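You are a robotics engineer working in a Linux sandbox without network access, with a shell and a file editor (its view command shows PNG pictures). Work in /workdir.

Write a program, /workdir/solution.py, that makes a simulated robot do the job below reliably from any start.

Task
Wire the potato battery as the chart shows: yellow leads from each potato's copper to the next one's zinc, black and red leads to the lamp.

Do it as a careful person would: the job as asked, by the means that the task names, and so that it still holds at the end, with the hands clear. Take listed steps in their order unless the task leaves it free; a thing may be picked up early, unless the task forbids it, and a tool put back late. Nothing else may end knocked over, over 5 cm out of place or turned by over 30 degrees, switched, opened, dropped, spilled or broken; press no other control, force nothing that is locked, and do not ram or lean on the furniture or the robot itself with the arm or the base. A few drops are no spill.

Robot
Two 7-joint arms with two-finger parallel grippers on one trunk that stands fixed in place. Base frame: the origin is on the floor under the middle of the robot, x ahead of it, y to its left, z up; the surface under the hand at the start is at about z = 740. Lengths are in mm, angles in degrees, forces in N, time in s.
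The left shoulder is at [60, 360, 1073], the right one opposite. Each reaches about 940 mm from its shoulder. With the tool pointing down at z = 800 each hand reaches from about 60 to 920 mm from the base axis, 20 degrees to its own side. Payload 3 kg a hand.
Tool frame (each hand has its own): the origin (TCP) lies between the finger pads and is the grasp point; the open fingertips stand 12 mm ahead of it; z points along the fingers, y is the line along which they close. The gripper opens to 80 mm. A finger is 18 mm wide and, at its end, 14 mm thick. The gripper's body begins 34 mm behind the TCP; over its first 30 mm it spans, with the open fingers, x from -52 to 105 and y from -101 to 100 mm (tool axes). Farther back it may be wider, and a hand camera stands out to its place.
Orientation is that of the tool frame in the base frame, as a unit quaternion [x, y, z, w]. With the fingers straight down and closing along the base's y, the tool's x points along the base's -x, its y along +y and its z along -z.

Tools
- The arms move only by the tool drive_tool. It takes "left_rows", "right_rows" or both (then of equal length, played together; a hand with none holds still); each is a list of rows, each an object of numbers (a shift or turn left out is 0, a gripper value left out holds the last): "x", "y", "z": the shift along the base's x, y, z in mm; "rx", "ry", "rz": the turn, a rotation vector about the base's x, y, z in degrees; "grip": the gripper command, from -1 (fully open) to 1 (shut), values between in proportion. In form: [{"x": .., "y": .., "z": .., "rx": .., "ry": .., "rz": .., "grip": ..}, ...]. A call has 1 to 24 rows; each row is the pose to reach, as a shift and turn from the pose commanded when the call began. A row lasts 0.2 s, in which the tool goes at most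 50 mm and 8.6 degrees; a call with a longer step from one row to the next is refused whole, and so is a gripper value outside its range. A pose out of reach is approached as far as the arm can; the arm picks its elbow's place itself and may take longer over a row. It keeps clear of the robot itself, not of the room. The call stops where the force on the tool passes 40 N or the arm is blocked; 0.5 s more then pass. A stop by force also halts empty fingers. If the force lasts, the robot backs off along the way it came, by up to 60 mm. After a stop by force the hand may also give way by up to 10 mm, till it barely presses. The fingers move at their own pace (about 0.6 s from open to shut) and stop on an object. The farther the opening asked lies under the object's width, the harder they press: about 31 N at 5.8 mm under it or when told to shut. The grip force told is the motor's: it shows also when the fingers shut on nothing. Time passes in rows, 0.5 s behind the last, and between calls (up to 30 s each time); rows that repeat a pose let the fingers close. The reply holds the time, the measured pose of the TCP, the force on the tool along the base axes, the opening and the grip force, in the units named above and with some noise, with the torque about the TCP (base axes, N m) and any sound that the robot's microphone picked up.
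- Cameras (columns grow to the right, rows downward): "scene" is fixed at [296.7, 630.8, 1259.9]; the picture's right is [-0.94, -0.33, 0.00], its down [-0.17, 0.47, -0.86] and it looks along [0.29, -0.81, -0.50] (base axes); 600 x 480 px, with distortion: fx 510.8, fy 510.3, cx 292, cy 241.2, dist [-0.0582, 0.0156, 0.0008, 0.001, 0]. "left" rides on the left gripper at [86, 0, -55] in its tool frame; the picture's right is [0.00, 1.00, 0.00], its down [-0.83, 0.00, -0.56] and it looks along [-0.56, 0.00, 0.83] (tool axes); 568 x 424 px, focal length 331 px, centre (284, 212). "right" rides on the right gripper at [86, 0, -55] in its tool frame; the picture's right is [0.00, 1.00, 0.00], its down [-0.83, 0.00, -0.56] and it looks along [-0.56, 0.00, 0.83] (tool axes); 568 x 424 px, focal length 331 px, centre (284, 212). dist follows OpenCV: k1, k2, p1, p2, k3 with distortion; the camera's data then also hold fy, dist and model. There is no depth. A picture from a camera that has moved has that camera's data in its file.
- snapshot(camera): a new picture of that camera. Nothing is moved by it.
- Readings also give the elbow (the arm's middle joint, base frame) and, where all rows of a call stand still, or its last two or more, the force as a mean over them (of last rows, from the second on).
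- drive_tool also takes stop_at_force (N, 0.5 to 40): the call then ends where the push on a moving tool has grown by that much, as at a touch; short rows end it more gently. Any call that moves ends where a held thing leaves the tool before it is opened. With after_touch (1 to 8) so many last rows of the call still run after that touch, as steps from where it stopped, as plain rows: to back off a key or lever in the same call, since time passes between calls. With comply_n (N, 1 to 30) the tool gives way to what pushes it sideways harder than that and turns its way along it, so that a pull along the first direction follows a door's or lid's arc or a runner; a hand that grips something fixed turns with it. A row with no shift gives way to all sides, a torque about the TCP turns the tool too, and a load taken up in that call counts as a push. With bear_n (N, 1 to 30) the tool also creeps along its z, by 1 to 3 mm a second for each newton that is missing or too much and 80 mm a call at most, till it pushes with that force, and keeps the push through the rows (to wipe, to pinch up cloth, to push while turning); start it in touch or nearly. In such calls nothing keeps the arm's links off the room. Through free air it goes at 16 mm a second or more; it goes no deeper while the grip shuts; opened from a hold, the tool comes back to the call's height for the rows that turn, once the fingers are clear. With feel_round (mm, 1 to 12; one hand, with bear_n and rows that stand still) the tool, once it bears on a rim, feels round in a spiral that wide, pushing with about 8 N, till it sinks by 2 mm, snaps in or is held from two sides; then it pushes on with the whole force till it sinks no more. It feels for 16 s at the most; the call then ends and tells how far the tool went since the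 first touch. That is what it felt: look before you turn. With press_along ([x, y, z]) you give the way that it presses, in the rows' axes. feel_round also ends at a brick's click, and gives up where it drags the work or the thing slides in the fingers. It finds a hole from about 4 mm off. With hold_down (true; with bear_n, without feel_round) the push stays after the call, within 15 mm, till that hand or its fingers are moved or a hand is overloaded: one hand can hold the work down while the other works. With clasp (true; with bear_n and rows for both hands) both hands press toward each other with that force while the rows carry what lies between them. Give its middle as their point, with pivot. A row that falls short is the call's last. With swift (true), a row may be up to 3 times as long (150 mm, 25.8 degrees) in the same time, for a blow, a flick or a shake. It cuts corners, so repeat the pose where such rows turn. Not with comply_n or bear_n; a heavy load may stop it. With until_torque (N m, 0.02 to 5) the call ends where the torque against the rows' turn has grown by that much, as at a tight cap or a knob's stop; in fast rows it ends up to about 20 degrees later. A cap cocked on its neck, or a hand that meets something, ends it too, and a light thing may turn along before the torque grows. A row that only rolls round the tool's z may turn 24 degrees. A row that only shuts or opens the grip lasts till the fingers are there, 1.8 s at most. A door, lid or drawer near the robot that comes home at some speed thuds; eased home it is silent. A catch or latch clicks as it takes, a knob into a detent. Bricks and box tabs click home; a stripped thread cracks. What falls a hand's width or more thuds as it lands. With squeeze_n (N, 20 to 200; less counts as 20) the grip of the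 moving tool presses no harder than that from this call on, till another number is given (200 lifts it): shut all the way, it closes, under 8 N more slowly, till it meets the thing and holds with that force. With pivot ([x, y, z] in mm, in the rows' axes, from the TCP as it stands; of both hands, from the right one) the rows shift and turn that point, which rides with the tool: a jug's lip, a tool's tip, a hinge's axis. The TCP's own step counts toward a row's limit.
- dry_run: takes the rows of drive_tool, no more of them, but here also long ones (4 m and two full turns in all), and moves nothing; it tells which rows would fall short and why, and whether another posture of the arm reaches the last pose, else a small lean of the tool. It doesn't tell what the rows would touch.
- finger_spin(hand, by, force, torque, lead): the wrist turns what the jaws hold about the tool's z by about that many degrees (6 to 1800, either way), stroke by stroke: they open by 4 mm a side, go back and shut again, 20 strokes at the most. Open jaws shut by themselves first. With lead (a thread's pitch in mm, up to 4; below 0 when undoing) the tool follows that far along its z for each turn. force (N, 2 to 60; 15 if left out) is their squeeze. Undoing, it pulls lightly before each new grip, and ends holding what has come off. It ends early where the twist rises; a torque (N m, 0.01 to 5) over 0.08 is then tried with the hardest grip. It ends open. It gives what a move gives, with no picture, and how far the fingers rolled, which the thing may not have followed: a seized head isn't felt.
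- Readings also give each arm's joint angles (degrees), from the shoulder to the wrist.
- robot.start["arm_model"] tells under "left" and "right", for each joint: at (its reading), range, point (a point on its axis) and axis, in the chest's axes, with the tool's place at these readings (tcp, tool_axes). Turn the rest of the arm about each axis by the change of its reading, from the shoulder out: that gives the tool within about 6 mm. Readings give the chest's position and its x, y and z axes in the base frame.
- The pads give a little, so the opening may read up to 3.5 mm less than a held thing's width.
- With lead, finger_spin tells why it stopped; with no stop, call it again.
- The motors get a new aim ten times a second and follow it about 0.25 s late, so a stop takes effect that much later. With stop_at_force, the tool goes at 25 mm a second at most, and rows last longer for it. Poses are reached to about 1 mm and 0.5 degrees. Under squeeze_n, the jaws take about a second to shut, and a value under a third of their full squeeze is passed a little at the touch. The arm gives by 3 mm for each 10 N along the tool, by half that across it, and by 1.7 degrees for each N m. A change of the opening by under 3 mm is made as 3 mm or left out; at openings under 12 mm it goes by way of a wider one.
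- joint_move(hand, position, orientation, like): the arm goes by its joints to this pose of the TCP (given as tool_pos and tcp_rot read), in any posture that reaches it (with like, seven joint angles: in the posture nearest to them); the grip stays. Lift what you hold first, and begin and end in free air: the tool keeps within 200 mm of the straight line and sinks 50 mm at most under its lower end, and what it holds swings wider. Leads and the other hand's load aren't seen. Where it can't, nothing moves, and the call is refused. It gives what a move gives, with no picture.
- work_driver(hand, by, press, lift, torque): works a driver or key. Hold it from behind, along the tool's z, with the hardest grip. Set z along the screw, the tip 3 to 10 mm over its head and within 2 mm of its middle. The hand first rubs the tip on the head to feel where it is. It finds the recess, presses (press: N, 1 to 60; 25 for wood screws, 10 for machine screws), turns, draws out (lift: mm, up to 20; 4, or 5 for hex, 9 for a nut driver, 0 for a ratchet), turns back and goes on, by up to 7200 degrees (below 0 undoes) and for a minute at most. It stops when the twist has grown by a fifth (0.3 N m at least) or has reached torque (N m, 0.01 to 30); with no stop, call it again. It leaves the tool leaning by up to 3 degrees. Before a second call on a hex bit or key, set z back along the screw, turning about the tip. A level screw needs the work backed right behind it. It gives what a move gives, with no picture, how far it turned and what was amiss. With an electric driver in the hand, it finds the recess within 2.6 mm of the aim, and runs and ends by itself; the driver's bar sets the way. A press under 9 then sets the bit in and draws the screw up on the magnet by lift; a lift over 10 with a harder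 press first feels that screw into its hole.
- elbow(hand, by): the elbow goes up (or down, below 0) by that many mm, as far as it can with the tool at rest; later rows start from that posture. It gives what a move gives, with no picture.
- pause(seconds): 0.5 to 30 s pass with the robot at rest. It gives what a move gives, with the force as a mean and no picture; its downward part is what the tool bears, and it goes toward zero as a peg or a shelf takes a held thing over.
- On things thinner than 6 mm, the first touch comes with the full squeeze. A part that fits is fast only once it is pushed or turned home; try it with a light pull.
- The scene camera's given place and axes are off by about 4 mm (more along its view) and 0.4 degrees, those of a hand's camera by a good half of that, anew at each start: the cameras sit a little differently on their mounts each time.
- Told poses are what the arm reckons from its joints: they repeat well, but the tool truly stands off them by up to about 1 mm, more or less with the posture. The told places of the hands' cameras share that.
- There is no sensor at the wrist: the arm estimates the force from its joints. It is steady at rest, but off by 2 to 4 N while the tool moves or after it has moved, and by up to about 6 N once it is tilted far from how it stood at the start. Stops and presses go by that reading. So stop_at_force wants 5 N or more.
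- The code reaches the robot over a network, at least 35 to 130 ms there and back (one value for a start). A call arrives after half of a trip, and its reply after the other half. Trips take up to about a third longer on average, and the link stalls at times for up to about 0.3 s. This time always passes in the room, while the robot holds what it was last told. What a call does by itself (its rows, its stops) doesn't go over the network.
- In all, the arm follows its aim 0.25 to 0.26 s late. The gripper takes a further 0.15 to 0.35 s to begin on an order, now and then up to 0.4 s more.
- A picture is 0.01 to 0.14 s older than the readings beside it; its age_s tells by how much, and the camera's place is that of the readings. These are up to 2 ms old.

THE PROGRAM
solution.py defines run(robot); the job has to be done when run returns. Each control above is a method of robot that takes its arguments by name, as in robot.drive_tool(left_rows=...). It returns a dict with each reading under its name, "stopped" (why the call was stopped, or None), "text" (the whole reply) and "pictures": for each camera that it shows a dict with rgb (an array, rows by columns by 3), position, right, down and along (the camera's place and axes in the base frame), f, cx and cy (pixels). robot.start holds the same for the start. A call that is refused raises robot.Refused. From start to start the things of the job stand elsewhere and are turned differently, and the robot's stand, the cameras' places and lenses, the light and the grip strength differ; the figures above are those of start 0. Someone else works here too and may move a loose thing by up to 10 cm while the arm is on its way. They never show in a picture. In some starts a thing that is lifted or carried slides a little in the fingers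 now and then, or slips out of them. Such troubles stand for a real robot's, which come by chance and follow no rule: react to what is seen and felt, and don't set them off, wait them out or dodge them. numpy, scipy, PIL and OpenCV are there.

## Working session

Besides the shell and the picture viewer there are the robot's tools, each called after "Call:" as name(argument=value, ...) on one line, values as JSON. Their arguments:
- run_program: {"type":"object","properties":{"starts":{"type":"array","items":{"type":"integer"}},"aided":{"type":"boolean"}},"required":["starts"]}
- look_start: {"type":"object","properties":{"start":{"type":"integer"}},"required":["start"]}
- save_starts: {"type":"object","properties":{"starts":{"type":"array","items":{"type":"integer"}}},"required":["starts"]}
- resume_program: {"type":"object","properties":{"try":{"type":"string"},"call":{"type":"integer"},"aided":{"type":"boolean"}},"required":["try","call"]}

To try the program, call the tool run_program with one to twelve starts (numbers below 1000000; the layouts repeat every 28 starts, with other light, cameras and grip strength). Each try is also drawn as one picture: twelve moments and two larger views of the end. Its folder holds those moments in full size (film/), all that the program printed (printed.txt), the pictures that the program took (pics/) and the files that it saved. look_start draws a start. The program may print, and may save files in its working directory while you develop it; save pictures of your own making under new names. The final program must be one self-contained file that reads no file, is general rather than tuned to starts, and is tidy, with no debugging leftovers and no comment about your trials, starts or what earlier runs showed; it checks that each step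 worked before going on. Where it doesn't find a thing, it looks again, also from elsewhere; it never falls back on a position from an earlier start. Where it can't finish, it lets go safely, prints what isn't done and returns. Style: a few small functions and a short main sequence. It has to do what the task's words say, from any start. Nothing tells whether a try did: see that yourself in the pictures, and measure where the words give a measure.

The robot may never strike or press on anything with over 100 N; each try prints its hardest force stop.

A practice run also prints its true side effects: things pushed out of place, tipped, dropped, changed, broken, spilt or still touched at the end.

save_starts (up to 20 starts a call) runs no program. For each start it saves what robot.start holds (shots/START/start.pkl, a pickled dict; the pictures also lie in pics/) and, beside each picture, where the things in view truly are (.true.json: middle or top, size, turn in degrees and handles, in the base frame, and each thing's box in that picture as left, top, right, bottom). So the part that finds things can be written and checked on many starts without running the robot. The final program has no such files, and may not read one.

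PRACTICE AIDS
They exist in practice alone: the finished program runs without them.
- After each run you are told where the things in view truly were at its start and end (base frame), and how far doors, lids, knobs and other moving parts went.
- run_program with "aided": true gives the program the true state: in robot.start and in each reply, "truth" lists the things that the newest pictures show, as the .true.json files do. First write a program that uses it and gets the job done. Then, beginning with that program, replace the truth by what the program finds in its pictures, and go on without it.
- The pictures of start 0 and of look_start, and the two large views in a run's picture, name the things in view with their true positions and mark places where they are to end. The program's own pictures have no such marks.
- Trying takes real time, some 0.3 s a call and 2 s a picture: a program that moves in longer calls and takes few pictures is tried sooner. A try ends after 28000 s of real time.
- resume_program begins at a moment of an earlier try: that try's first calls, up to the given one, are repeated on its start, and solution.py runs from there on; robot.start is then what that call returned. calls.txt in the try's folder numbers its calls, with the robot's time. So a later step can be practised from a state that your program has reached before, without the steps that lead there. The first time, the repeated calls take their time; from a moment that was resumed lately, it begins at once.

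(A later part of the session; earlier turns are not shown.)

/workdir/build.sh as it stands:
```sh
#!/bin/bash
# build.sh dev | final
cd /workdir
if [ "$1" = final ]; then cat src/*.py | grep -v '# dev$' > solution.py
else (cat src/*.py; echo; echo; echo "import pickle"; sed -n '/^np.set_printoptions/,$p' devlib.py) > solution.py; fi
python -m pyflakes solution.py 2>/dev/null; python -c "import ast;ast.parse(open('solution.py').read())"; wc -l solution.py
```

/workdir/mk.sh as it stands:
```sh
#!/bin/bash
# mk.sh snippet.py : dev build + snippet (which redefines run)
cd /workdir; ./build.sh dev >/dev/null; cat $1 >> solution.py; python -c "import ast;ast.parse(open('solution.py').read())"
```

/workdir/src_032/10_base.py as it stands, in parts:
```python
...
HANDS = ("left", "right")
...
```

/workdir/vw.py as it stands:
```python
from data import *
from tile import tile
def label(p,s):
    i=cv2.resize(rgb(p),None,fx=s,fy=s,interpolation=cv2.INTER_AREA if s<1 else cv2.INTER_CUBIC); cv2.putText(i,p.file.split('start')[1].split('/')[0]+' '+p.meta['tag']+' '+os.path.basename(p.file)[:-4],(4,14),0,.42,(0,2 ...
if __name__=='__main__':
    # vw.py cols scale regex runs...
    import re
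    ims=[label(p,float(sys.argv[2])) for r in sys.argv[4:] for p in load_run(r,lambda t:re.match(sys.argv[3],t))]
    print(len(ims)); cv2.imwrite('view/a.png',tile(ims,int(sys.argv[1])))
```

```bash
cd /workdir && grep -n "" runs/032_start112/notes.txt | sed -n '1,200p' | awk '$2 ~ /^#/ || 1' | grep -E ' #(11[0-9]|12[0-9]) ' | cut -c1-220; cat vi.py; python lay.py 032_start112 117 yellow
```

```text
38: 371 #117 drift [-30 -36 0 153 0 64 -30] [-37 -37 7 153 5 64 -34]
39: 373 #117 plain [-30 -37 0 154 0 63 -30] [-31 -37 1 153 1 64 -30] [-0.1 -0.5 0] [-0.4 -0.5 0.2]
40: 373 #117 stands 1Cu 0.92 -1
41: 373 #117 stands 2Zn 0.63 -1
42: 373 #117 GRASP yellow right ['right'] None [-200 -217 -24] 15 o13
43: 406 #118 closed 0 [-0.1 -0.2 1.5]
44: 422 #119 SOUND heard: thud, thud
45: 439 #123 hang zinc 0.91 [1 -17 -295] 15 [80, 0, 0]
46: 443 #126 near zinc 0.86 0.67 [-0.27 0.12 -0.96] [0 0 0] 
from vw import *
# vi.py run cols scale i j a-b ...   (look indices as in notes.txt)
idx=[k for a in sys.argv[4:] for k in (range(int(a.split('-')[0]),int(a.split('-')[1])+1) if '-' in a else [int(a)])]
ims=[]
for p in load_run('runs/'+sys.argv[1],idx=set(idx)):
    i=cv2.resize(rgb(p),None,fx=float(sys.argv[3]),fy=float(sys.argv[3]),interpolation=cv2.INTER_AREA); cv2.putText(i,'#%d %s %d'%(p.meta['i'],p.hand,p.meta['t']),(4,14),0,.45,(0,255,0),1); ims.append(i)
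cv2.imwrite('view/a.png',tile(ims,int(sys.argv[2])))
[-200. -217.  -24.] None 15 13
[-195.  -54.  -21.] None 15 13
[-190.  -26.  -27.] None 15 13
[-143.  -28.  -34.] None 15 13
[-115.   12.  -19.] None 18 13
[-198.   -2.  -23.] None 20 13
[-189. -187.  -24.] None 31 13
[ 52. 333. -41.] copper 42 31
[-161.  -44.  -41.] None 54 13
[ 88. 324. -42.] None 56 13
[-142.  -69.  -40.] None 65 22
[ 92. 351. -36.] None 65 13
```

View /workdir/view/a.png

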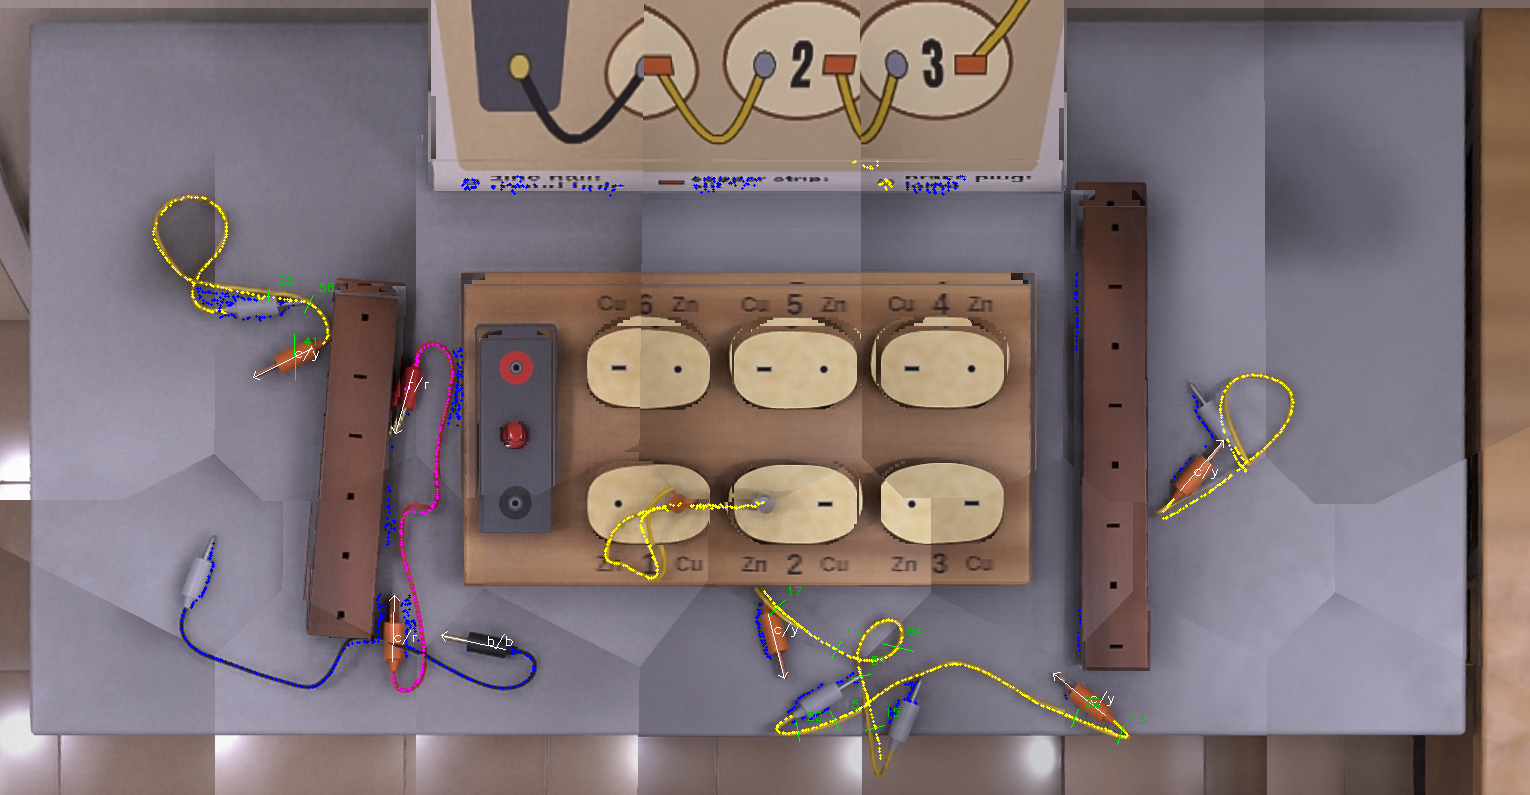

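```bash
cd /workdir && python vi.py 032_start112 3 1.0 118-120; grep -n "" runs/032_start112/calls.txt | awk '$0 ~ / (39[0-9]|4[0-3][0-9])\./' | cut -c1-150 | head -40
```

```text
315:315 391.1 s dry_run
316:316 392.7 s drive_tool
317:317 396.5 s drive_tool
318:318 397.3 s drive_tool
319:319 399.1 s drive_tool
320:320 399.1 s snapshot
321:321 402.3 s drive_tool
322:322 404.7 s drive_tool
323:323 405.7 s drive_tool
324:324 408.7 s drive_tool
325:325 408.7 s snapshot
326:326 422.2 s drive_tool
327:327 422.3 s snapshot
328:328 423.9 s drive_tool
329:329 427.3 s drive_tool
330:330 430.7 s drive_tool
331:331 431.5 s drive_tool
332:332 435.8 s drive_tool
333:333 435.8 s snapshot
334:334 437.0 s drive_tool
335:335 437.1 s snapshot
336:336 438.7 s drive_tool
337:337 438.7 s snapshot
```

View /workdir/view/a.png

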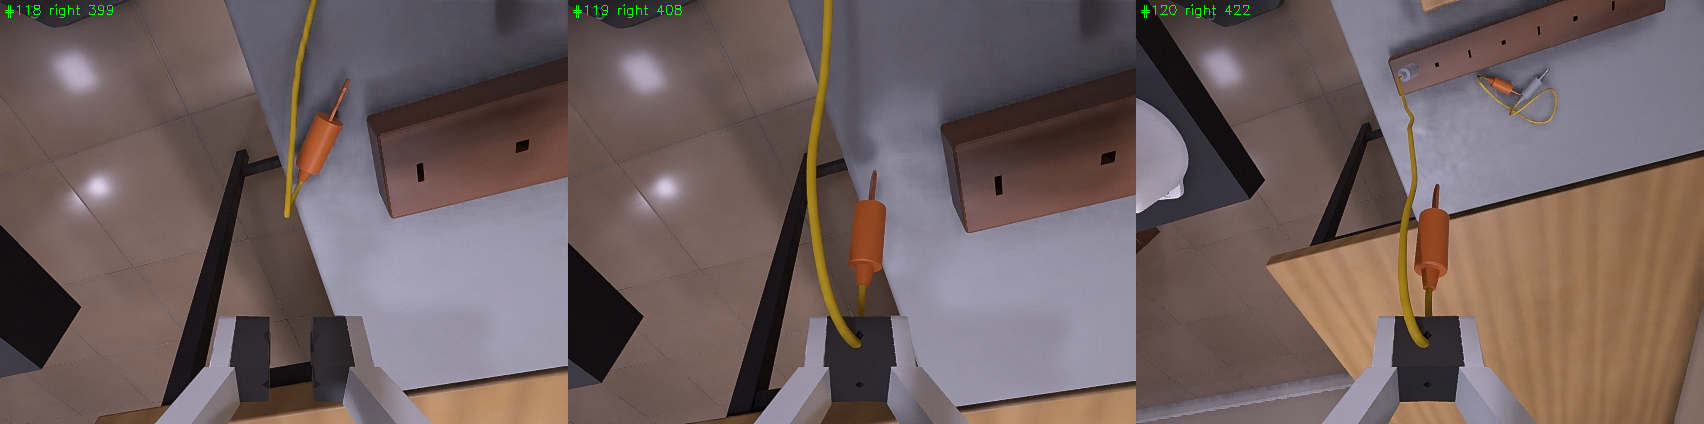

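```bash
cd /workdir && grep -l thud runs/*/notes.txt | tr '\n' ' '; echo; awk '$1>=1800 && $1<=2130' runs/032_start132/notes.txt | cut -c1-150
```

```text
runs/026_start100/notes.txt runs/026_start102/notes.txt runs/026_start103/notes.txt runs/026_start104/notes.txt runs/026_start106/notes.txt runs/026_start108/notes.txt runs/026_start109/notes.txt runs/029_start102/notes.txt runs/032_start112/notes.txt runs/032_start117/notes.txt runs/032_start128/notes.txt 
1812 #411 hang red 1.02 [6 9 -291] 15 [0, 0, 101]
1817 #414 near red 0.95 0.65 [0.02 -0.05 -1] [0 0 0] 
1842 #418 behind 0.96 0.64 [-13.1 -0.95 0.86] -0.02 
1851 #418 taken 11.6 [-0.35 -0 10.1] 0 [0 0 0]
1864 #421 hang copper 0.86 [8 -14 -290] 22 [0, 0, 71]
1868 #424 near copper 0.83 0.65 [-0.36 -0.09 -0.93] [-0.77 0.59 0.25] 
1868 #424 spin -55
1880 #427 near copper 0.82 0.6 [-0.28 0.25 -0.93] [-0.07 -0.97 -0.24] 
1898 #429 hold left 11.6 0.74 [-0.21 -0.14 9.7] 0.02 
1898 #430 sight [-0.51 -0.01 0]
1903 #430 probe 6 5.1 [1.3 0.2 1.7]
1904 #430 probe 8 7.1 [1.3 1.4 3.6]
1910 #430 push True 814.5 [-0.4 1.6 8.4]
1916 #431 SEATED red socket
1930 #434 behind 0.94 0.66 [-13.1 -1.22 0.12] -0.03 
1943 #439 taken 11.9 [-0.12 -0 10.3] 0.01 [0.99 0.11 0.03]
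1952 #440 hold left 11.9 0.71 [-0.21 -0.32 10] 0 
1952 #441 sight [-0.13 0.17 0]
1956 #441 probe 6 3.2 [-1.3 1.1 6.3]
1957 #441 probe 8 3.3 [-2.2 1.9 10]
1958 #441 probe 10 3.5 [-2.7 1.4 13.7]
1959 #441 probe 12 3.6 [-3.7 2.1 17.2]
1959 #441 miss
1961 #443 hold left 11.9 0.7 [-0.17 0.03 9.8] 0.01 
1961 #444 sight [-0.55 0.56 0]
1970 #444 probe 6 3.1 [-0.3 1.4 6.1]
1971 #444 probe 8 3.2 [-1.5 2.7 10.2]
1972 #444 probe 10 3.3 [-1.8 1.5 13.3]
1973 #444 probe 12 3.4 [-2 1.6 15]
1974 #444 probe 14 3.8 [-2.9 2.6 18.7]
1974 #444 miss
1976 #446 hold left 11.6 0.68 [-0.02 -0.3 9.5] 0.04 
1976 #447 sight [-0.24 -0.01 0]
1986 #447 probe 6 1.49 [-1.4 3.3 9.7]
1986 #447 miss
1988 #449 hold left 11.6 0.68 [0.24 -0.16 9.5] 0.05 
1988 #450 sight [-0.39 0.5 0.01]
1996 #450 probe 6 2.5 [-1.7 0.3 6.6]
1997 #450 probe 8 2.5 [-3 1.6 10.7]
1998 #450 probe 10 2.7 [-4 2.4 14.1]
1999 #450 probe 12 3 [-4.6 2 17]
2000 #450 probe 14 3.5 [-5 -0.1 18.4]
2000 #450 miss
2002 #452 hold left 11.6 0.67 [0.85 -0.02 8.7] 0.29 
2004 #453 hold left 11.6 0.66 [0.56 0.07 9.1] 0.3 
2004 #454 sight [-0.28 -0.28 0.09]
2013 #454 probe 6 0.44 [-2.3 1.6 10.4]
2013 #454 miss
2015 #456 hold left 11.6 0.67 [1.23 -0.25 8.6] 0.15 
2016 #457 hold left 11.6 0.68 [0.84 0.02 8.8] 0.15 
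2016 #458 sight [-0.64 0.34 0.1]
2028 #458 probe 6 -0.14 [-2.3 1.7 12.4]
2028 #458 miss
2030 #460 hold left 11.6 0.69 [0.83 -0.06 8.6] 0.14 
2030 #461 sight [-0.38 0.02 0.06]
2039 #461 probe 6 -0.44 [-3 1.8 13]
2039 #461 miss
2042 #463 hold left 11.6 0.68 [1.42 -0.11 8.4] 0.13 
2042 #464 sight [-0.46 0.09 0.07]
2052 #464 probe 6 -0.03 [-2.5 3.5 10.7]
2052 #464 miss
2054 #466 hold left 11.6 0.67 [1.7 -0.16 8.3] 0.13 
2054 #467 sight [-0.74 -0.35 0.1]
2064 #467 probe 6 0.09 [1.4 -0.6 7.7]
2064 #467 miss
2066 #469 hold left 11.6 0.67 [1.47 -0.11 8.1] 0.13 
2066 #470 sight [-0.35 0.03 0.05]
2079 #470 probe 6 -0.17 [-1.4 2.3 12.4]
2079 #470 miss
2082 #472 hold left 11.9 0.68 [1.9 -0.06 7.9] 0.13 
2082 #473 sight [-0.97 0.57 0.13]
2092 #473 probe 6 -0.24 [-0.7 0.9 11.4]
2092 #473 miss
2095 #475 hold left 11.9 0.7 [1.9 -0.1 7.9] 0.13 
2095 #476 sight [-0.76 0.12 0.1]
2107 #476 probe 6 1.7 [-2.4 1.3 9.3]
2107 #476 miss
2108 #477 SETBACK the plug did not enter its hole
```

```bash
cd /workdir && python vi.py 032_start132 3 1.0 435-443
```

```text
(no output)
```

View /workdir/view/a.png

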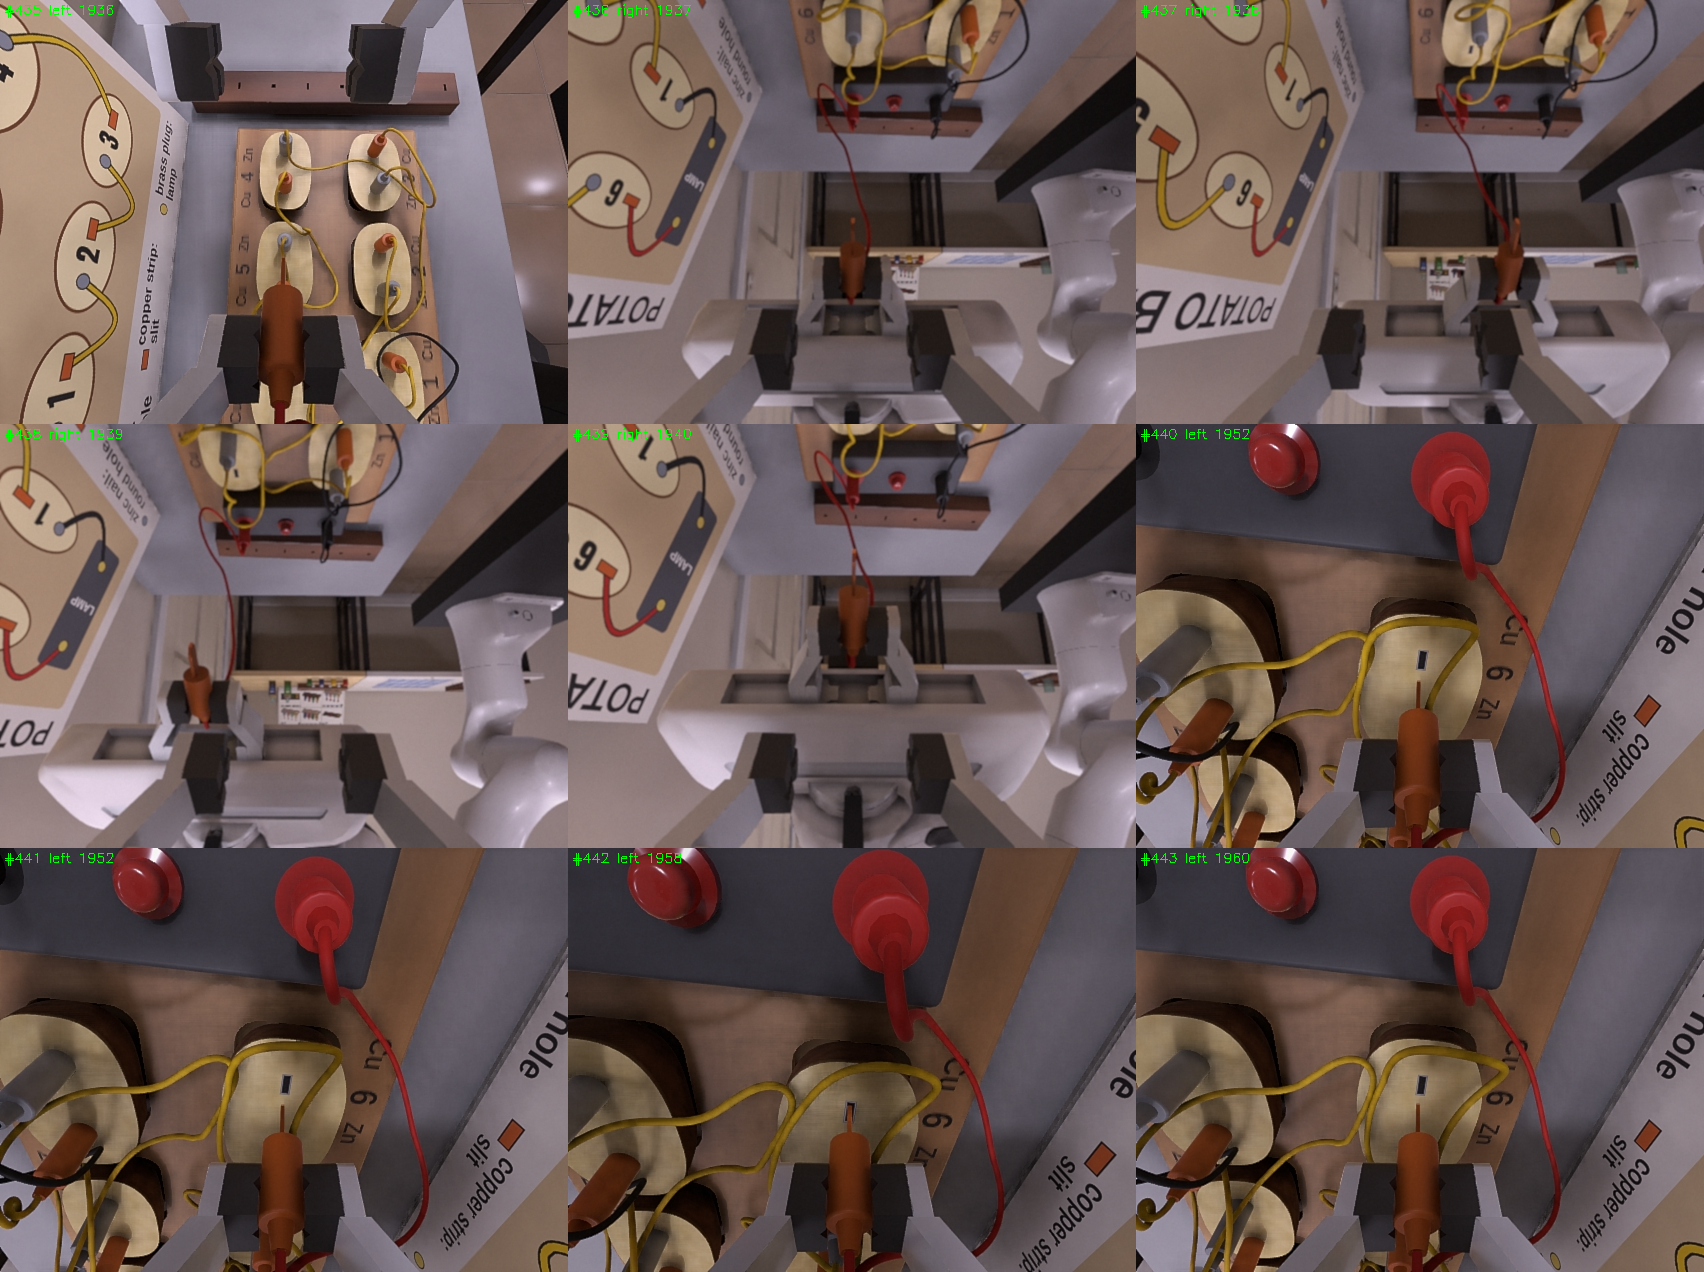

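```bash
cd /workdir; python - <<'E'
import glob,re
for f in sorted(glob.glob('runs/0[23][0-9]_start*/notes.txt')):
    if int(f.split('/')[1][:3])<26: continue
    L=open(f).read().split('\n'); pr=[];out=[]
    for l in L:
        w=l.split()
        if len(w)<3: continue
        if w[2]=='hold': pr=[]
        if w[2]=='probe': pr.append('%s/%s'%(w[4],w[-1].strip(']')))
        if w[2]=='miss': out.append(w[1]+' '+' '.join(pr))
        if w[2] in('SEATED','UNSNAPPED') or (w[2]=='SETBACK' and out):
            if out or len(pr)>2: print(f.split('/')[1],w[3],' | '.join(out)[:200],'=>',' '.join(pr))
            out=[];pr=[]
E
```

```text
026_start100 1Cu #90 3.7/5.4 3.9/10.9 4.2/17.3 => 4.3/2.1 4.7/7.5 5.8/10.9 6.7/13.1 8.7/13.4
026_start100 2Cu  => 3.3/6.7 3.4/10.9 3.6/14.4 6.5/10.1 8.2/10.4
026_start100 3Cu  => 5.3/-0.2 6.8/2.8 9.9/-0.3
026_start101 2Zn  => 5.1/2.7 5.7/3.9 8.6/3.8
026_start101 3Zn  => 5.4/1.9 6.6/3.1 9/3.2
026_start101 2Cu  => 4.7/1.6 6.3/4.5 8.1/4.4
026_start101 4Zn  => 5.6/0.9 6.6/2.6 7.6/4.9
026_start101 3Cu  => 4.9/4 6.5/4.8 8.5/4.5
026_start101 5Zn  => 5.3/1.9 6.4/5.3 6.7/7.1 9.9/6.4
026_start101 4Cu  => 5/2.6 6.8/4.3 8.8/4.5
026_start102 2Zn  => 4.6/5.2 5.5/7.4 8.6/5.2
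026_start102 1Cu  => 5.1/2 5.9/3.9 8.8/3.5
026_start102 3Zn  => 5.1/2.5 6.1/6.1 8/6.7
026_start102 2Cu  => 5.5/3.7 6.3/6.5 9.5/3.1
026_start102 3Cu  => 4.7/4.6 6.3/8.1 8.1/6.7
026_start102 4Zn  => 5.2/2 6.8/4.7 8.3/4.5
026_start102 5Zn  => 4.8/0.7 5.6/3.9 6.8/6.3 9.4/5.9
026_start102 4Cu  => 5.3/3.6 5.8/6.2 6.7/9 7.1/11.7
026_start102 6Zn  => 4.8/0.3 6.4/3.4 8/4.3
026_start102 black  => 5.4/2.1 6.6/4.9 8.6/5.1
026_start102 red  => 4.7/3 5.5/5 6.6/8.6 9/6.1
026_start102 6Cu #1056 2.5/7.7 | #1059 2.8/7.9 2.9/10.8 3/14.6 3.1/17.2 | #1063 1.1/6.6 1.2/10.1 => 2.7/7 3.5/9.9 3.7/13.8 4.2/16.4 7/13.2 9/12.6
026_start103 2Zn  => 4.9/1.4 5.7/3.3 6.7/6.5 10.3/3.9
026_start103 1Cu  => 5.2/1.3 5.9/4.3 8.4/3.8
026_start103 3Zn  => 4.9/3.6 5.9/7.3 8.5/5.9
026_start103 2Cu  => 4.8/2.4 6.5/4.6 8.6/3
026_start103 4Zn  => 5.2/2.9 6.1/4.8 6.8/7 9.6/4.8
026_start103 3Cu  => 2.6/5.1 3/9.3 5.9/8 10/1.9
026_start103 4Cu  => 3.4/7.3 3.5/11.4 3.9/12.1 6/14.3 7.8/12.8
026_start103 5Zn  => 4.9/2.9 6/5.2 8.5/4.2
026_start104 2Zn  => 4.4/3.4 5.5/4.9 8.6/2.9
026_start104 1Cu  => 5.5/3.1 6.5/5.5 8.4/4.7
026_start104 3Zn  => 4.6/3.1 6.1/5.1 7.7/5.8
026_start104 2Cu  => 3.7/4.4 4.1/9.5 4.7/11.8 5.5/15.3 9.2/11.6
026_start104 4Zn  => 4.8/0.5 6.6/1.9 9/1.3
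026_start104 3Cu  => 5/2.3 6.3/5.2 8.5/3.3
026_start104 5Zn  => 5.6/1.7 6.9/3.7 9/3.5
026_start104 4Cu  => 3.8/6.2 4.1/9.7 4.3/15 4.8/16.8 7.6/16.9
026_start104 5Cu  => 4.6/1.9 6.2/3.8 7.9/4.3
026_start104 6Zn  => 5.1/3.4 6.3/6.3 9.5/4.5
026_start104 black  => 5.1/2.2 6.2/3.8 7.1/6.7
026_start104 1Zn  => 5.4/3 6.4/4.7 8.9/4.1
026_start104 red  => 5.5/2.4 6.4/3 8.1/3.2
026_start104 6Cu #607 2.5/6 3.3/7.6 3.9/10.8 4.4/13.2 5.2/15 6.1/16.1 => 3.2/4.6 5.2/4.1 5.5/7.9 5.7/9.6 6.6/13.1 7.4/15.5
026_start105 1Cu  => 5.8/1.1 6.3/2.3 8.6/1.7
026_start105 2Zn  => 4.9/4.7 5.2/6.7 8.5/3.6
026_start105 3Zn #139 -0.93/18.3 | #142 -1.7/15.3 => 4.6/3.2 6.4/2.5 8.3/2.9
026_start105 2Cu  => 5.1/2.9 6.2/6 8.7/4.1
026_start105 3Cu  => 5.1/3.7 5.9/6.4 8.3/4.2
026_start105 4Zn  => 4.7/2.7 6.9/3.1 8.7/3.1
026_start105 4Cu  => 5/4 6.3/5.2 9.1/4
026_start105 5Zn  => 4.8/3.2 6.2/5.4 8.1/5.3
026_start105 6Zn  => 3.9/3.8 6.7/2.7 8.7/2.2
026_start105 5Cu  => 2.8/5.4 5.5/3 7.6/3.8
026_start105 black  => 5.2/0.6 6.3/2.8 8.5/1.2
026_start105 red  => 5.2/2.8 6.4/4.8 8/4.7
026_start105 6Cu  => 4.5/4.5 5.9/6 6.6/7.2 8.8/6.4
026_start106 2Zn  => 4.8/2.3 6.4/3.6 8.1/3.6
026_start106 1Cu  => 3.9/6.6 4.7/10.2 5.8/10.2 7.6/11.7
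026_start106 2Cu  => 4.8/5.3 6.9/6.4 8.7/7.5
026_start106 3Zn  => 5.8/2.2 6.7/5.6 9.5/5.2
026_start106 4Zn  => 4.8/4.8 5.9/6.7 8.4/7
026_start106 4Cu #353 0.48/16.3 => 5.7/1.4 6.9/4 8.2/3.3
026_start106 5Zn  => 5/2.6 6.4/5.8 7.6/6.8
026_start106 6Zn  => 4.6/1.6 5.9/5.2 6.3/7.3 9.5/6.1
026_start106 5Cu  => 3.7/1.9 5.3/6.7 6.5/8.9 8/8.3
026_start106 black  => 5.3/3.6 6.7/5.3 8.7/3.8
026_start106 6Cu  => 5.4/1.9 6.7/3.1 9.5/2.9
026_start106 red  => 5.5/2.6 6.8/3 9.5/4.5
026_start107 1Cu  => 3.4/6.1 3.5/11.4 4.2/14.1 5.9/14.5 8.8/11.7
026_start107 2Zn  => 4.4/3.8 5.4/6 6.9/6.5 9.4/5.6
026_start107 2Cu  => 3.2/8.5 3.5/11.9 4.4/13.1 5.2/15.6 10/10.5
026_start107 4Zn  => 4.8/2.5 5.9/3.5 8.3/3.4
026_start107 3Cu  => 3.3/7.1 4.9/8 6.3/11.4 7.9/12.1
026_start107 4Cu  => 5.5/3.2 6.4/5.3 8.4/5.5
026_start107 5Zn  => 4.7/2 5.8/4.5 8.6/4.6
026_start107 5Cu #588 2.8/9.5 2.9/11.6 3.1/14.8 3.3/18.7 => 3.1/5.8 3.3/9 3.4/13.1 4.1/15.7 6.2/15.3 7.4/16
026_start107 6Zn  => 5/3.9 5.7/5.1 8.1/5.1
026_start107 1Zn  => 4.6/1.2 6.3/4.9 8.1/4.4
026_start107 black  => 5.1/1.7 6.2/4.9 8.3/4.4
026_start107 red  => 5.7/3.7 5.9/5.8 8/5.4
026_start107 6Cu  => 5.3/4.2 6.8/6.4 8.9/5.5
026_start108 2Zn  => 5.5/1.3 6.9/1.9 9/2.3
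026_start108 1Cu  => 5.5/0.8 6.9/3.8 8.5/2.6
026_start108 3Zn  => 5.2/2.6 6.2/4 8.5/2.9
026_start108 2Cu  => 5.4/1.1 7/4.2 8.6/4.1
026_start108 4Zn  => 5.5/4.2 6.4/6.5 9/6.6
026_start108 3Cu  => 3.7/7.8 5.2/10.7 6.5/11.3 8.6/11.1
026_start108 5Zn  => 5.1/1.1 5.9/3.3 6.8/5.6 10.3/3.1
026_start108 4Cu  => 5.4/-0.4 6.4/2.5 8.7/2.1
026_start108 5Cu  => 4.9/3.3 5.8/6 8/4.4
026_start108 6Zn  => 4.9/5 6.5/6.8 8/6.8
026_start108 black  => 5.6/0.2 6.6/2.4 9.1/1.3
026_start108 1Zn  => 4.7/3.3 6.4/6.5 8.4/4
026_start108 6Cu  => 5.2/-0.9 6.1/-0.3 7.4/1
026_start108 red  => 5.8/0.5 6.6/2.6 7.7/5.5
026_start109 2Zn  => 5.3/2 5.7/4.8 5.6/7.3 6.2/10.8 6.8/13 7.1/15.2
026_start109 1Cu  => 3.5/4.4 6/3.3 6.8/7.2 8.3/6.7
026_start109 3Zn  => 5/3 6.5/4.2 9.4/3.3
026_start109 2Cu  => 3.5/2.5 3.5/6.7 3.7/10.1 5.9/9.8 6.6/10.6 8.7/10.1
026_start109 4Zn  => 5.5/1.9 6.5/3 8.9/2.2
026_start109 3Cu #277 0.08/12.6 => 3.9/5.9 4.1/8.6 5.6/10.1 6.7/12.3 8.2/13.5
026_start109 4Cu  => 5.3/2.3 6.1/4.5 8.5/4.2
026_start109 5Zn  => 5.2/1.4 6.5/4.1 8.5/3
026_start109 6Zn  => 5.8/1.4 7/4.2 8.8/4.2
026_start109 5Cu  => 4.6/3.7 5.4/6 6.4/8.5 7.5/10.5
026_start109 6Cu #523 2.2/7.6 => 2.5/6.5 2.8/9.6 3.3/12.4 3.9/14.4 6.6/12.1 9.1/11.7
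026_start109 red  => 5.2/1.5 6.3/3.4 7.6/6.6
026_start110 1Cu  => 5.2/1.2 6.4/3.6 7.9/5.6
026_start110 3Zn  => 5/1.9 6.3/5 8.5/2.6
026_start110 2Cu  => 4.8/1.8 6.4/5.1 7.9/6.3
026_start110 4Zn  => 5.4/1.4 6.7/3.5 8.7/4.3
026_start110 4Cu  => 5.9/2.2 6.7/3.9 7.4/6.2
026_start110 6Zn  => 5/0.7 5.9/2.9 6.8/5.5 9.6/3.6
026_start110 5Cu #365 3.4/4.9 3.5/7.8 3.7/11.5 4.7/14.1 5.7/15.3 6.8/15.9 => 4.7/2.1 5.6/6.4 6.5/8.4 8/8.7
026_start110 1Zn  => 5.2/1.6 5.9/4.5 7.4/5.1
026_start110 black  => 5.6/1.6 6/2.8 7.7/4
026_start110 red  => 5/1.1 6.6/3.8 8.3/2
026_start110 6Cu #498 0.38/9.1 | #501 3/4.3 3.1/7.2 3.2/10.6 3.6/13 4/16 4.4/17.6 | #504 0.9/8.7 => 3.3/5.1 3.4/6.6 3.6/8.8 4/11.1 5/13.6 7.5/13.5
032_start112 2Zn  => 5.1/0.9 6/4.1 7.3/6.4
032_start112 1Cu #89 1.48/7.8 => 4.8/2.9 5.1/6.7 6.5/8.1 7.2/10.7
032_start112 3Zn  => 5.7/2.5 7/4.7 9.5/4.7
032_start112 2Cu  => 5.2/1.2 6.4/3 7.2/5.3
032_start112 3Cu  => 5.6/0.7 6.6/3.7 9.2/2.8
032_start112 4Cu  => 5.4/2.6 6.1/4.4 7/6.3
032_start114 1Cu  => 3.7/5.4 5.5/5.6 7.2/6.3
032_start114 3Zn  => 5.3/3.6 6.2/5.3 8.2/4.7
032_start114 2Cu  => 5.2/3 6.3/4.2 7.1/6.2
032_start114 4Zn  => 6.2/2.1 6.6/3.9 8.7/4.9
032_start114 3Cu  => 5.4/1.5 6.4/4.1 9.1/5
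032_start114 5Zn  => 5.2/2.2 6.2/4.7 8.6/3.8
032_start114 4Cu  => 5.6/1.7 6.5/4.9 8.6/6.2
032_start114 6Zn  => 5.2/4.1 5.8/6.9 6.6/8.6 10.1/6.2
032_start114 5Cu #373 1.7/9.1 | #376 1.7/7.8 | #379 0.58/11.2 => 3.3/5.6 6.2/3.7 7.9/4.6
032_start114 1Zn  => 5.1/2.1 6.6/3.9 9.1/3
032_start114 black  => 5.4/1.4 6.2/4 7/6.2 9.7/5.5
032_start114 6Cu  => 4.6/2.3 6.1/4.4 7.3/4.8
032_start114 red  => 5.1/0.7 6.1/3.2 7.9/2.7
032_start117 1Cu  => 5.1/2.5 6.4/5 7/6.1 9.3/5.8
032_start117 2Zn  => 4.6/3.2 6/5.7 9/3.5
032_start117 3Zn  => 6.1/1.5 6.8/3.7 9.5/2.5
032_start117 2Cu  => 3.7/2.6 3.8/6.9 4/10.4 4.5/11.8 7.6/10.8
032_start117 4Zn  => 5.2/1.6 6.5/2.9 8.1/3.4
032_start117 3Cu  => 5.2/3.7 6.5/5.8 9/5.2
032_start117 4Cu  => 5/2.7 6.3/5.6 8.5/4.2
032_start117 5Cu  => 4.6/2.3 5.4/4 6.6/6.7 9.5/5.2
032_start117 6Zn  => 5.3/2.3 5.8/3 6.7/6.3 9.8/4.4
032_start117 1Zn  => 5.3/2.8 5.9/4.2 8.2/4.4
032_start117 black  => 5.3/0.9 6.3/3.1 7.9/4
032_start117 red  => 5.4/1.1 6.7/3.7 8/5.2
032_start117 6Cu  => 5.7/2.5 6.5/5.2 9.4/4.3
032_start118 1Cu  => 5.8/3.3 6.3/5.7 8.7/4.4
032_start118 3Zn  => 5.6/3.5 6.4/6.2 8.5/4.8
032_start118 2Cu  => 5.2/2.6 6.2/5.2 8/3.3
032_start118 3Cu  => 5.1/2.8 6/5.2 8/3.8
032_start118 4Cu  => 4.4/2.7 5.6/5.1 7.7/4
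032_start118 6Zn  => 4.9/3 5.9/5.1 8.5/3.8
032_start118 5Cu  => 4.7/3.7 5.8/5 8.3/4.4
032_start118 1Zn  => 5.4/2.7 6.3/5.6 6.8/7.2 9.8/5.5
032_start118 red #454 0.24/11.2 => 5.2/3.2 5.9/4.3 8.6/3.5
032_start118 6Cu  => 4.6/2 5.4/3.3 8/3
032_start120 2Zn  => 5.5/0.8 6.9/2.2 8.8/2.3
032_start120 1Cu  => 3.6/4.6 3.8/10.3 4/12.6 6.7/13 8.6/12.3
032_start120 3Zn  => 5.3/0.4 6.7/2.6 7.5/4.9
032_start120 2Cu  => 3.2/4.6 3.3/8.6 3.4/12.2 3.6/15.1 5.3/14.8 8.2/13.9
032_start120 4Zn  => 5.3/2.6 5.9/4.3 8.7/3.4
032_start120 3Cu  => 4.2/6.1 4.6/10.2 6.5/11.1 8.6/10.1
032_start120 5Zn  => 5.2/2.2 6.2/4.2 8.3/5.3
032_start120 4Cu  => 4.7/2.5 5.8/6.1 7.6/6.6
032_start120 5Cu  => 5.1/3.2 6.6/5.2 8.3/5.8
032_start120 6Zn  => 4.7/2.4 6.3/4.7 7.9/5.4
032_start120 1Zn  => 5.1/2.4 6.2/5.5 7.7/5.4
032_start120 6Cu  => 3.3/4.7 4.1/7.8 4.5/12.2 6.1/10.5 8.1/12.8
032_start120 red  => 5.8/4.3 6.8/5.2 8.2/5.4
032_start124 4Zn  => 5.3/1.4 6.1/3.7 8.8/4.3
032_start124 3Cu  => 4.9/4.4 5.7/6.7 8.5/7.3
032_start124 5Zn  => 4.9/1.8 6.1/2.6 6.9/5.8 9.1/5.1
032_start124 4Cu #299 0.43/9.8 | #302 3.3/6.7 3.4/9.4 3.4/13.3 3.6/16.8 4.2/20.2 | #305 1.7/9 | #308 2/8.1 | #311 1.6/9.4 => 4.5/1.6 6.7/2.7 8.1/3.1
032_start124 5Cu  => 2.5/10.1 3.7/9.5 6.2/10.6 7.3/11.9
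032_start124 6Zn  => 5.7/2.4 6.2/4.6 9.4/4.8
032_start124 1Zn  => 5.2/0.9 6.5/2.9 8.8/2.9
032_start124 black  => 5.3/-0.4 6.6/1.7 7.7/4.5
032_start124 red  => 5.8/2.7 6.8/5 8.1/5.3
032_start124 6Cu  => 4.2/5.6 4.3/10.3 5/14.2 6.2/14.2 10.1/9.8
032_start126 1Cu  => 4.7/0.8 5.6/4.4 7.7/4.9
032_start126 2Zn  => 5.2/-0.9 6.1/1.7 8.1/4.4
032_start126 2Cu  => 3.8/4.8 6.3/4.8 8.2/4.4
032_start126 3Zn  => 4.7/1.5 5.6/4.1 6.2/5.8 8.8/6.5
032_start126 3Cu  => 5.2/1.5 6.7/6.1 8.6/4.6
032_start126 4Cu  => 3.7/3.7 6.2/3.8 7.9/4
032_start126 5Zn  => 5/1.5 6.3/4.5 8.2/4.1
032_start126 6Zn  => 5.3/0.9 6.6/4.3 9.1/2.4
032_start126 5Cu  => 4/2.3 5.2/3.9 6.9/5.3 8.8/5.8
032_start126 1Zn  => 5.4/2.8 5.9/6.1 8.5/5.9
032_start126 black  => 5.4/1.5 6.4/2.9 7.1/5.4
032_start126 6Cu  => 3.3/4 3.7/7.4 4.1/11.3 6.6/9.7 8.2/11.1
032_start126 red  => 5.3/2.2 6/4.2 7.5/5.7
032_start128 2Zn  => 6.1/-0.1 7/2.7 9.2/3.1
032_start128 3Zn  => 4.8/1.4 5.3/4 6.1/6 9.7/4
032_start128 2Cu  => 4.4/0 5.3/2 7.6/1.5
032_start128 4Zn  => 5.4/0.6 7/3 8.9/3.7
032_start128 3Cu  => 5.7/3.1 6.7/6.8 8.8/3.4
032_start128 4Cu #388 0.39/12.2 | #394 1/12.7 | #400 0.97/11.9 | #406 1.7/13.4 => 4.2/4 6.1/4 7.4/6.1
032_start128 5Zn  => 4.8/1.3 6.2/3.4 8.1/2.9
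032_start128 5Cu  => 3.3/4.3 5.8/5.4 6.7/7.7 10/5.5
032_start128 6Zn  => 5.2/2.3 6.9/2.9 8.9/3
032_start128 1Zn  => 4.8/2.7 6.2/5 8.1/5.5
032_start128 black  => 4.8/2.4 6.1/5.1 8.4/4.7
032_start128 red  => 5.2/1.5 6.5/5.1 7.3/7.7
032_start128 6Cu  => 5.7/2.2 6.4/4.5 8.3/5.2
032_start129 2Zn  => 4.6/2.7 6/6.5 8.6/3.5
032_start129 1Cu  => 4.8/2.9 5.5/5.3 8.1/3.9
032_start129 3Zn  => 5.1/2 6.2/4.8 9.3/2.3
032_start129 3Cu  => 5.5/3 6.7/4.4 9.1/4.5
032_start129 5Zn  => 5.3/2 5.9/3.9 6.9/5.7 9.7/3.1
032_start129 4Cu #294 0.52/12.2 => 3/7.3 5.9/6.1 7.5/5.1
032_start129 5Cu  => 4.8/3.3 5.5/5.1 6.5/6.9 9.7/4.2
032_start129 6Zn  => 5.1/4.2 5.4/7.1 8.5/3.7
032_start129 black  => 5.7/2.5 6.5/5.8 9.3/4.4
032_start129 6Cu  => 4.7/2.7 4.8/6.9 5.4/9.7 6.7/10.9 7.6/12
032_start129 red  => 4.7/2.8 6.3/3.9 7.7/5.1
032_start130 3Zn  => 5/2.8 6.2/5.5 8.3/5.2
032_start130 4Zn  => 5.3/1.7 6.6/2.1 8.8/2.4
032_start130 3Cu #207 3/9.4 3.1/13.3 3.7/17.1 | #210 3.9/6 4/11 4.3/15.6 6.4/17.5 | #213 1.8/12.2 | #216 2.8/7.6 2.9/12.9 3.1/17.4 | #219 0.93/12.6 | #222 3.8/10.1 4.2/14.1 4.3/18.8 | #225 0.66/15.7 | #228 0.83/14.8 | => 4.4/3 5.8/4.9 6.9/7.5 8.1/10.9
032_start130 4Cu  => 4.3/1.3 4.4/5 5.3/9 6.6/10.5 9/9.5
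032_start130 5Cu #350 1.35/9.4 => 5.4/1.1 6.7/4.2 8.3/3.9
032_start130 6Zn  => 5.2/1.4 6.5/2.3 8.3/2.4
032_start130 black  => 5.3/1.1 6.9/3.3 8.3/4.6
032_start130 1Zn  => 5.7/2.7 5.9/4.9 8.7/4.3
032_start130 red  => 5.2/2.3 6.2/4.5 7.1/6.8
032_start130 6Cu  => 4.2/3.4 4.3/7.1 4.7/9.8 5.3/10.7 6.2/12.7 7.5/14.1
032_start131 1Cu  => 5/1.8 5.8/6 6.8/9.3 8.4/10.8
032_start131 2Cu  => 5.1/1.6 6.1/5.2 8.9/3.6
032_start131 3Cu  => 5.1/4.3 6.4/7 9.1/5.7
032_start131 4Zn  => 4.6/2.2 6/6.3 6.6/7 10.2/5.7
032_start131 4Cu #289 0.31/12.2 => 1.26/1.4 5.9/1.7 6.7/4.1 10/3.1
032_start131 5Cu  => 4.7/1.1 5.7/5.3 6.5/6.9 10.3/4.1
032_start131 1Zn  => 5.2/3.7 6.2/5.4 9.2/4.7
032_start131 black  => 5.8/2.5 6.6/3.7 9.3/4.2
032_start131 6Cu  => 4/2.7 4.1/7.7 4.5/11.1 5.4/13.9 6.3/15.8 8.8/13.8
032_start131 red  => 5/2.6 5.9/5 6.6/7.7 10.3/3.5
032_start132 2Zn  => 5.5/1.8 6.5/4 8.9/3.7
032_start132 1Cu  => 5.3/2.6 6.1/4.7 8.7/2.6
032_start132 3Zn  => 4.9/2.4 7/4.5 8.6/5.1
032_start132 4Zn  => 4.6/2.2 6.3/4.1 8.8/3.7
032_start132 3Cu  => 5.1/3 6.2/6.2 8.9/5
032_start132 4Cu  => 5.1/2.1 5.8/5.2 8.3/4.1
032_start132 6Zn  => 5.1/0.3 6.6/3.2 9.4/2.1
032_start132 5Cu #327 0.72/16 => 5.4/3.4 6.7/6.5 7/8.3 10.1/6.3
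032_start132 1Zn  => 5.1/1.6 6.3/4.7 8.1/5.9
032_start132 the #441 3.2/6.3 3.3/10 3.5/13.7 3.6/17.2 | #444 3.1/6.1 3.2/10.2 3.3/13.3 3.4/15 3.8/18.7 | #447 1.49/9.7 | #450 2.5/6.6 2.5/10.7 2.7/14.1 3/17 3.5/18.4 | #454 0.44/10.4 | #458 -0.14/12.4 | #461 -0.44/13 => 1.7/9.3
```

```bash
cd /workdir && awk '$2>=1951 && $2<=1960' runs/032_start132/calls.txt | tr '\n' ';'; echo; grep -E ' #(207|210) ' runs/032_start130/notes.txt | head -5; grep -E ' #302 ' runs/032_start124/notes.txt | head -4
cat > sn1.py <<'E'


def run(robot):
    o = robot.pause(seconds=0.5)
    hand = min(HANDS, key=lambda h: o[h + '_tool_pos'][2])
    def show(tag, o, tr=False):
        s = ''
        if tr:
            T = [t for t in robot.snapshot(camera=hand)['truth'] if 'copper' in t['name']]
            t = min(T, key=lambda t: np.linalg.norm(np.array(t['centre']) - o[hand + '_tool_pos']))
            s = 'true %s yaw %.1f tilt %.1f' % (np.round(t['centre'], 1), t['yaw'], t['tilt'])
        print(tag, o[hand + '_tool_pos'], o[hand + '_contact_force'], o[hand + '_torque'], s)
    show('start', o, True)
    z0, at = o[hand + '_tool_pos'][2], 0
    for roll in (3, -3, 6, -6, 9, -9, 12, -12, 0):
        o = robot.drive_tool(**{hand + '_rows': [{'rz': (roll - at) * k} for k in (1 / 3, 2 / 3, 1, 1)]})
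        at = roll
        show('roll %d' % roll, o, True)
        if o[hand + '_tool_pos'][2] < z0 - 1.2:
            break
E
./mk.sh sn1.py
```

```text
1481 1951.2 s drive_tool;1482 1952.0 s drive_tool;1483 1952.1 s snapshot;1484 1952.3 s snapshot;1485 1953.5 s drive_tool;1486 1954.3 s drive_tool;1487 1955.7 s drive_tool;1488 1956.7 s drive_tool;1489 1957.6 s drive_tool;1490 1958.6 s drive_tool;1491 1958.7 s snapshot;
 881 #207 sight [-0.32 -0 -0]
 887 #207 probe 6 3 [-2.9 -0.2 9.4]
 888 #207 probe 8 3.1 [-3.6 -0.1 13.3]
 889 #207 probe 10 3.7 [-4.5 0.5 17.1]
 889 #207 miss
1322 #302 sight [-0.09 0.09 -0]
1334 #302 probe 6 3.3 [-0.9 0.2 6.7]
1334 #302 probe 8 3.4 [-1.4 0.9 9.4]
1336 #302 probe 10 3.4 [-2.5 2.4 13.3]
```

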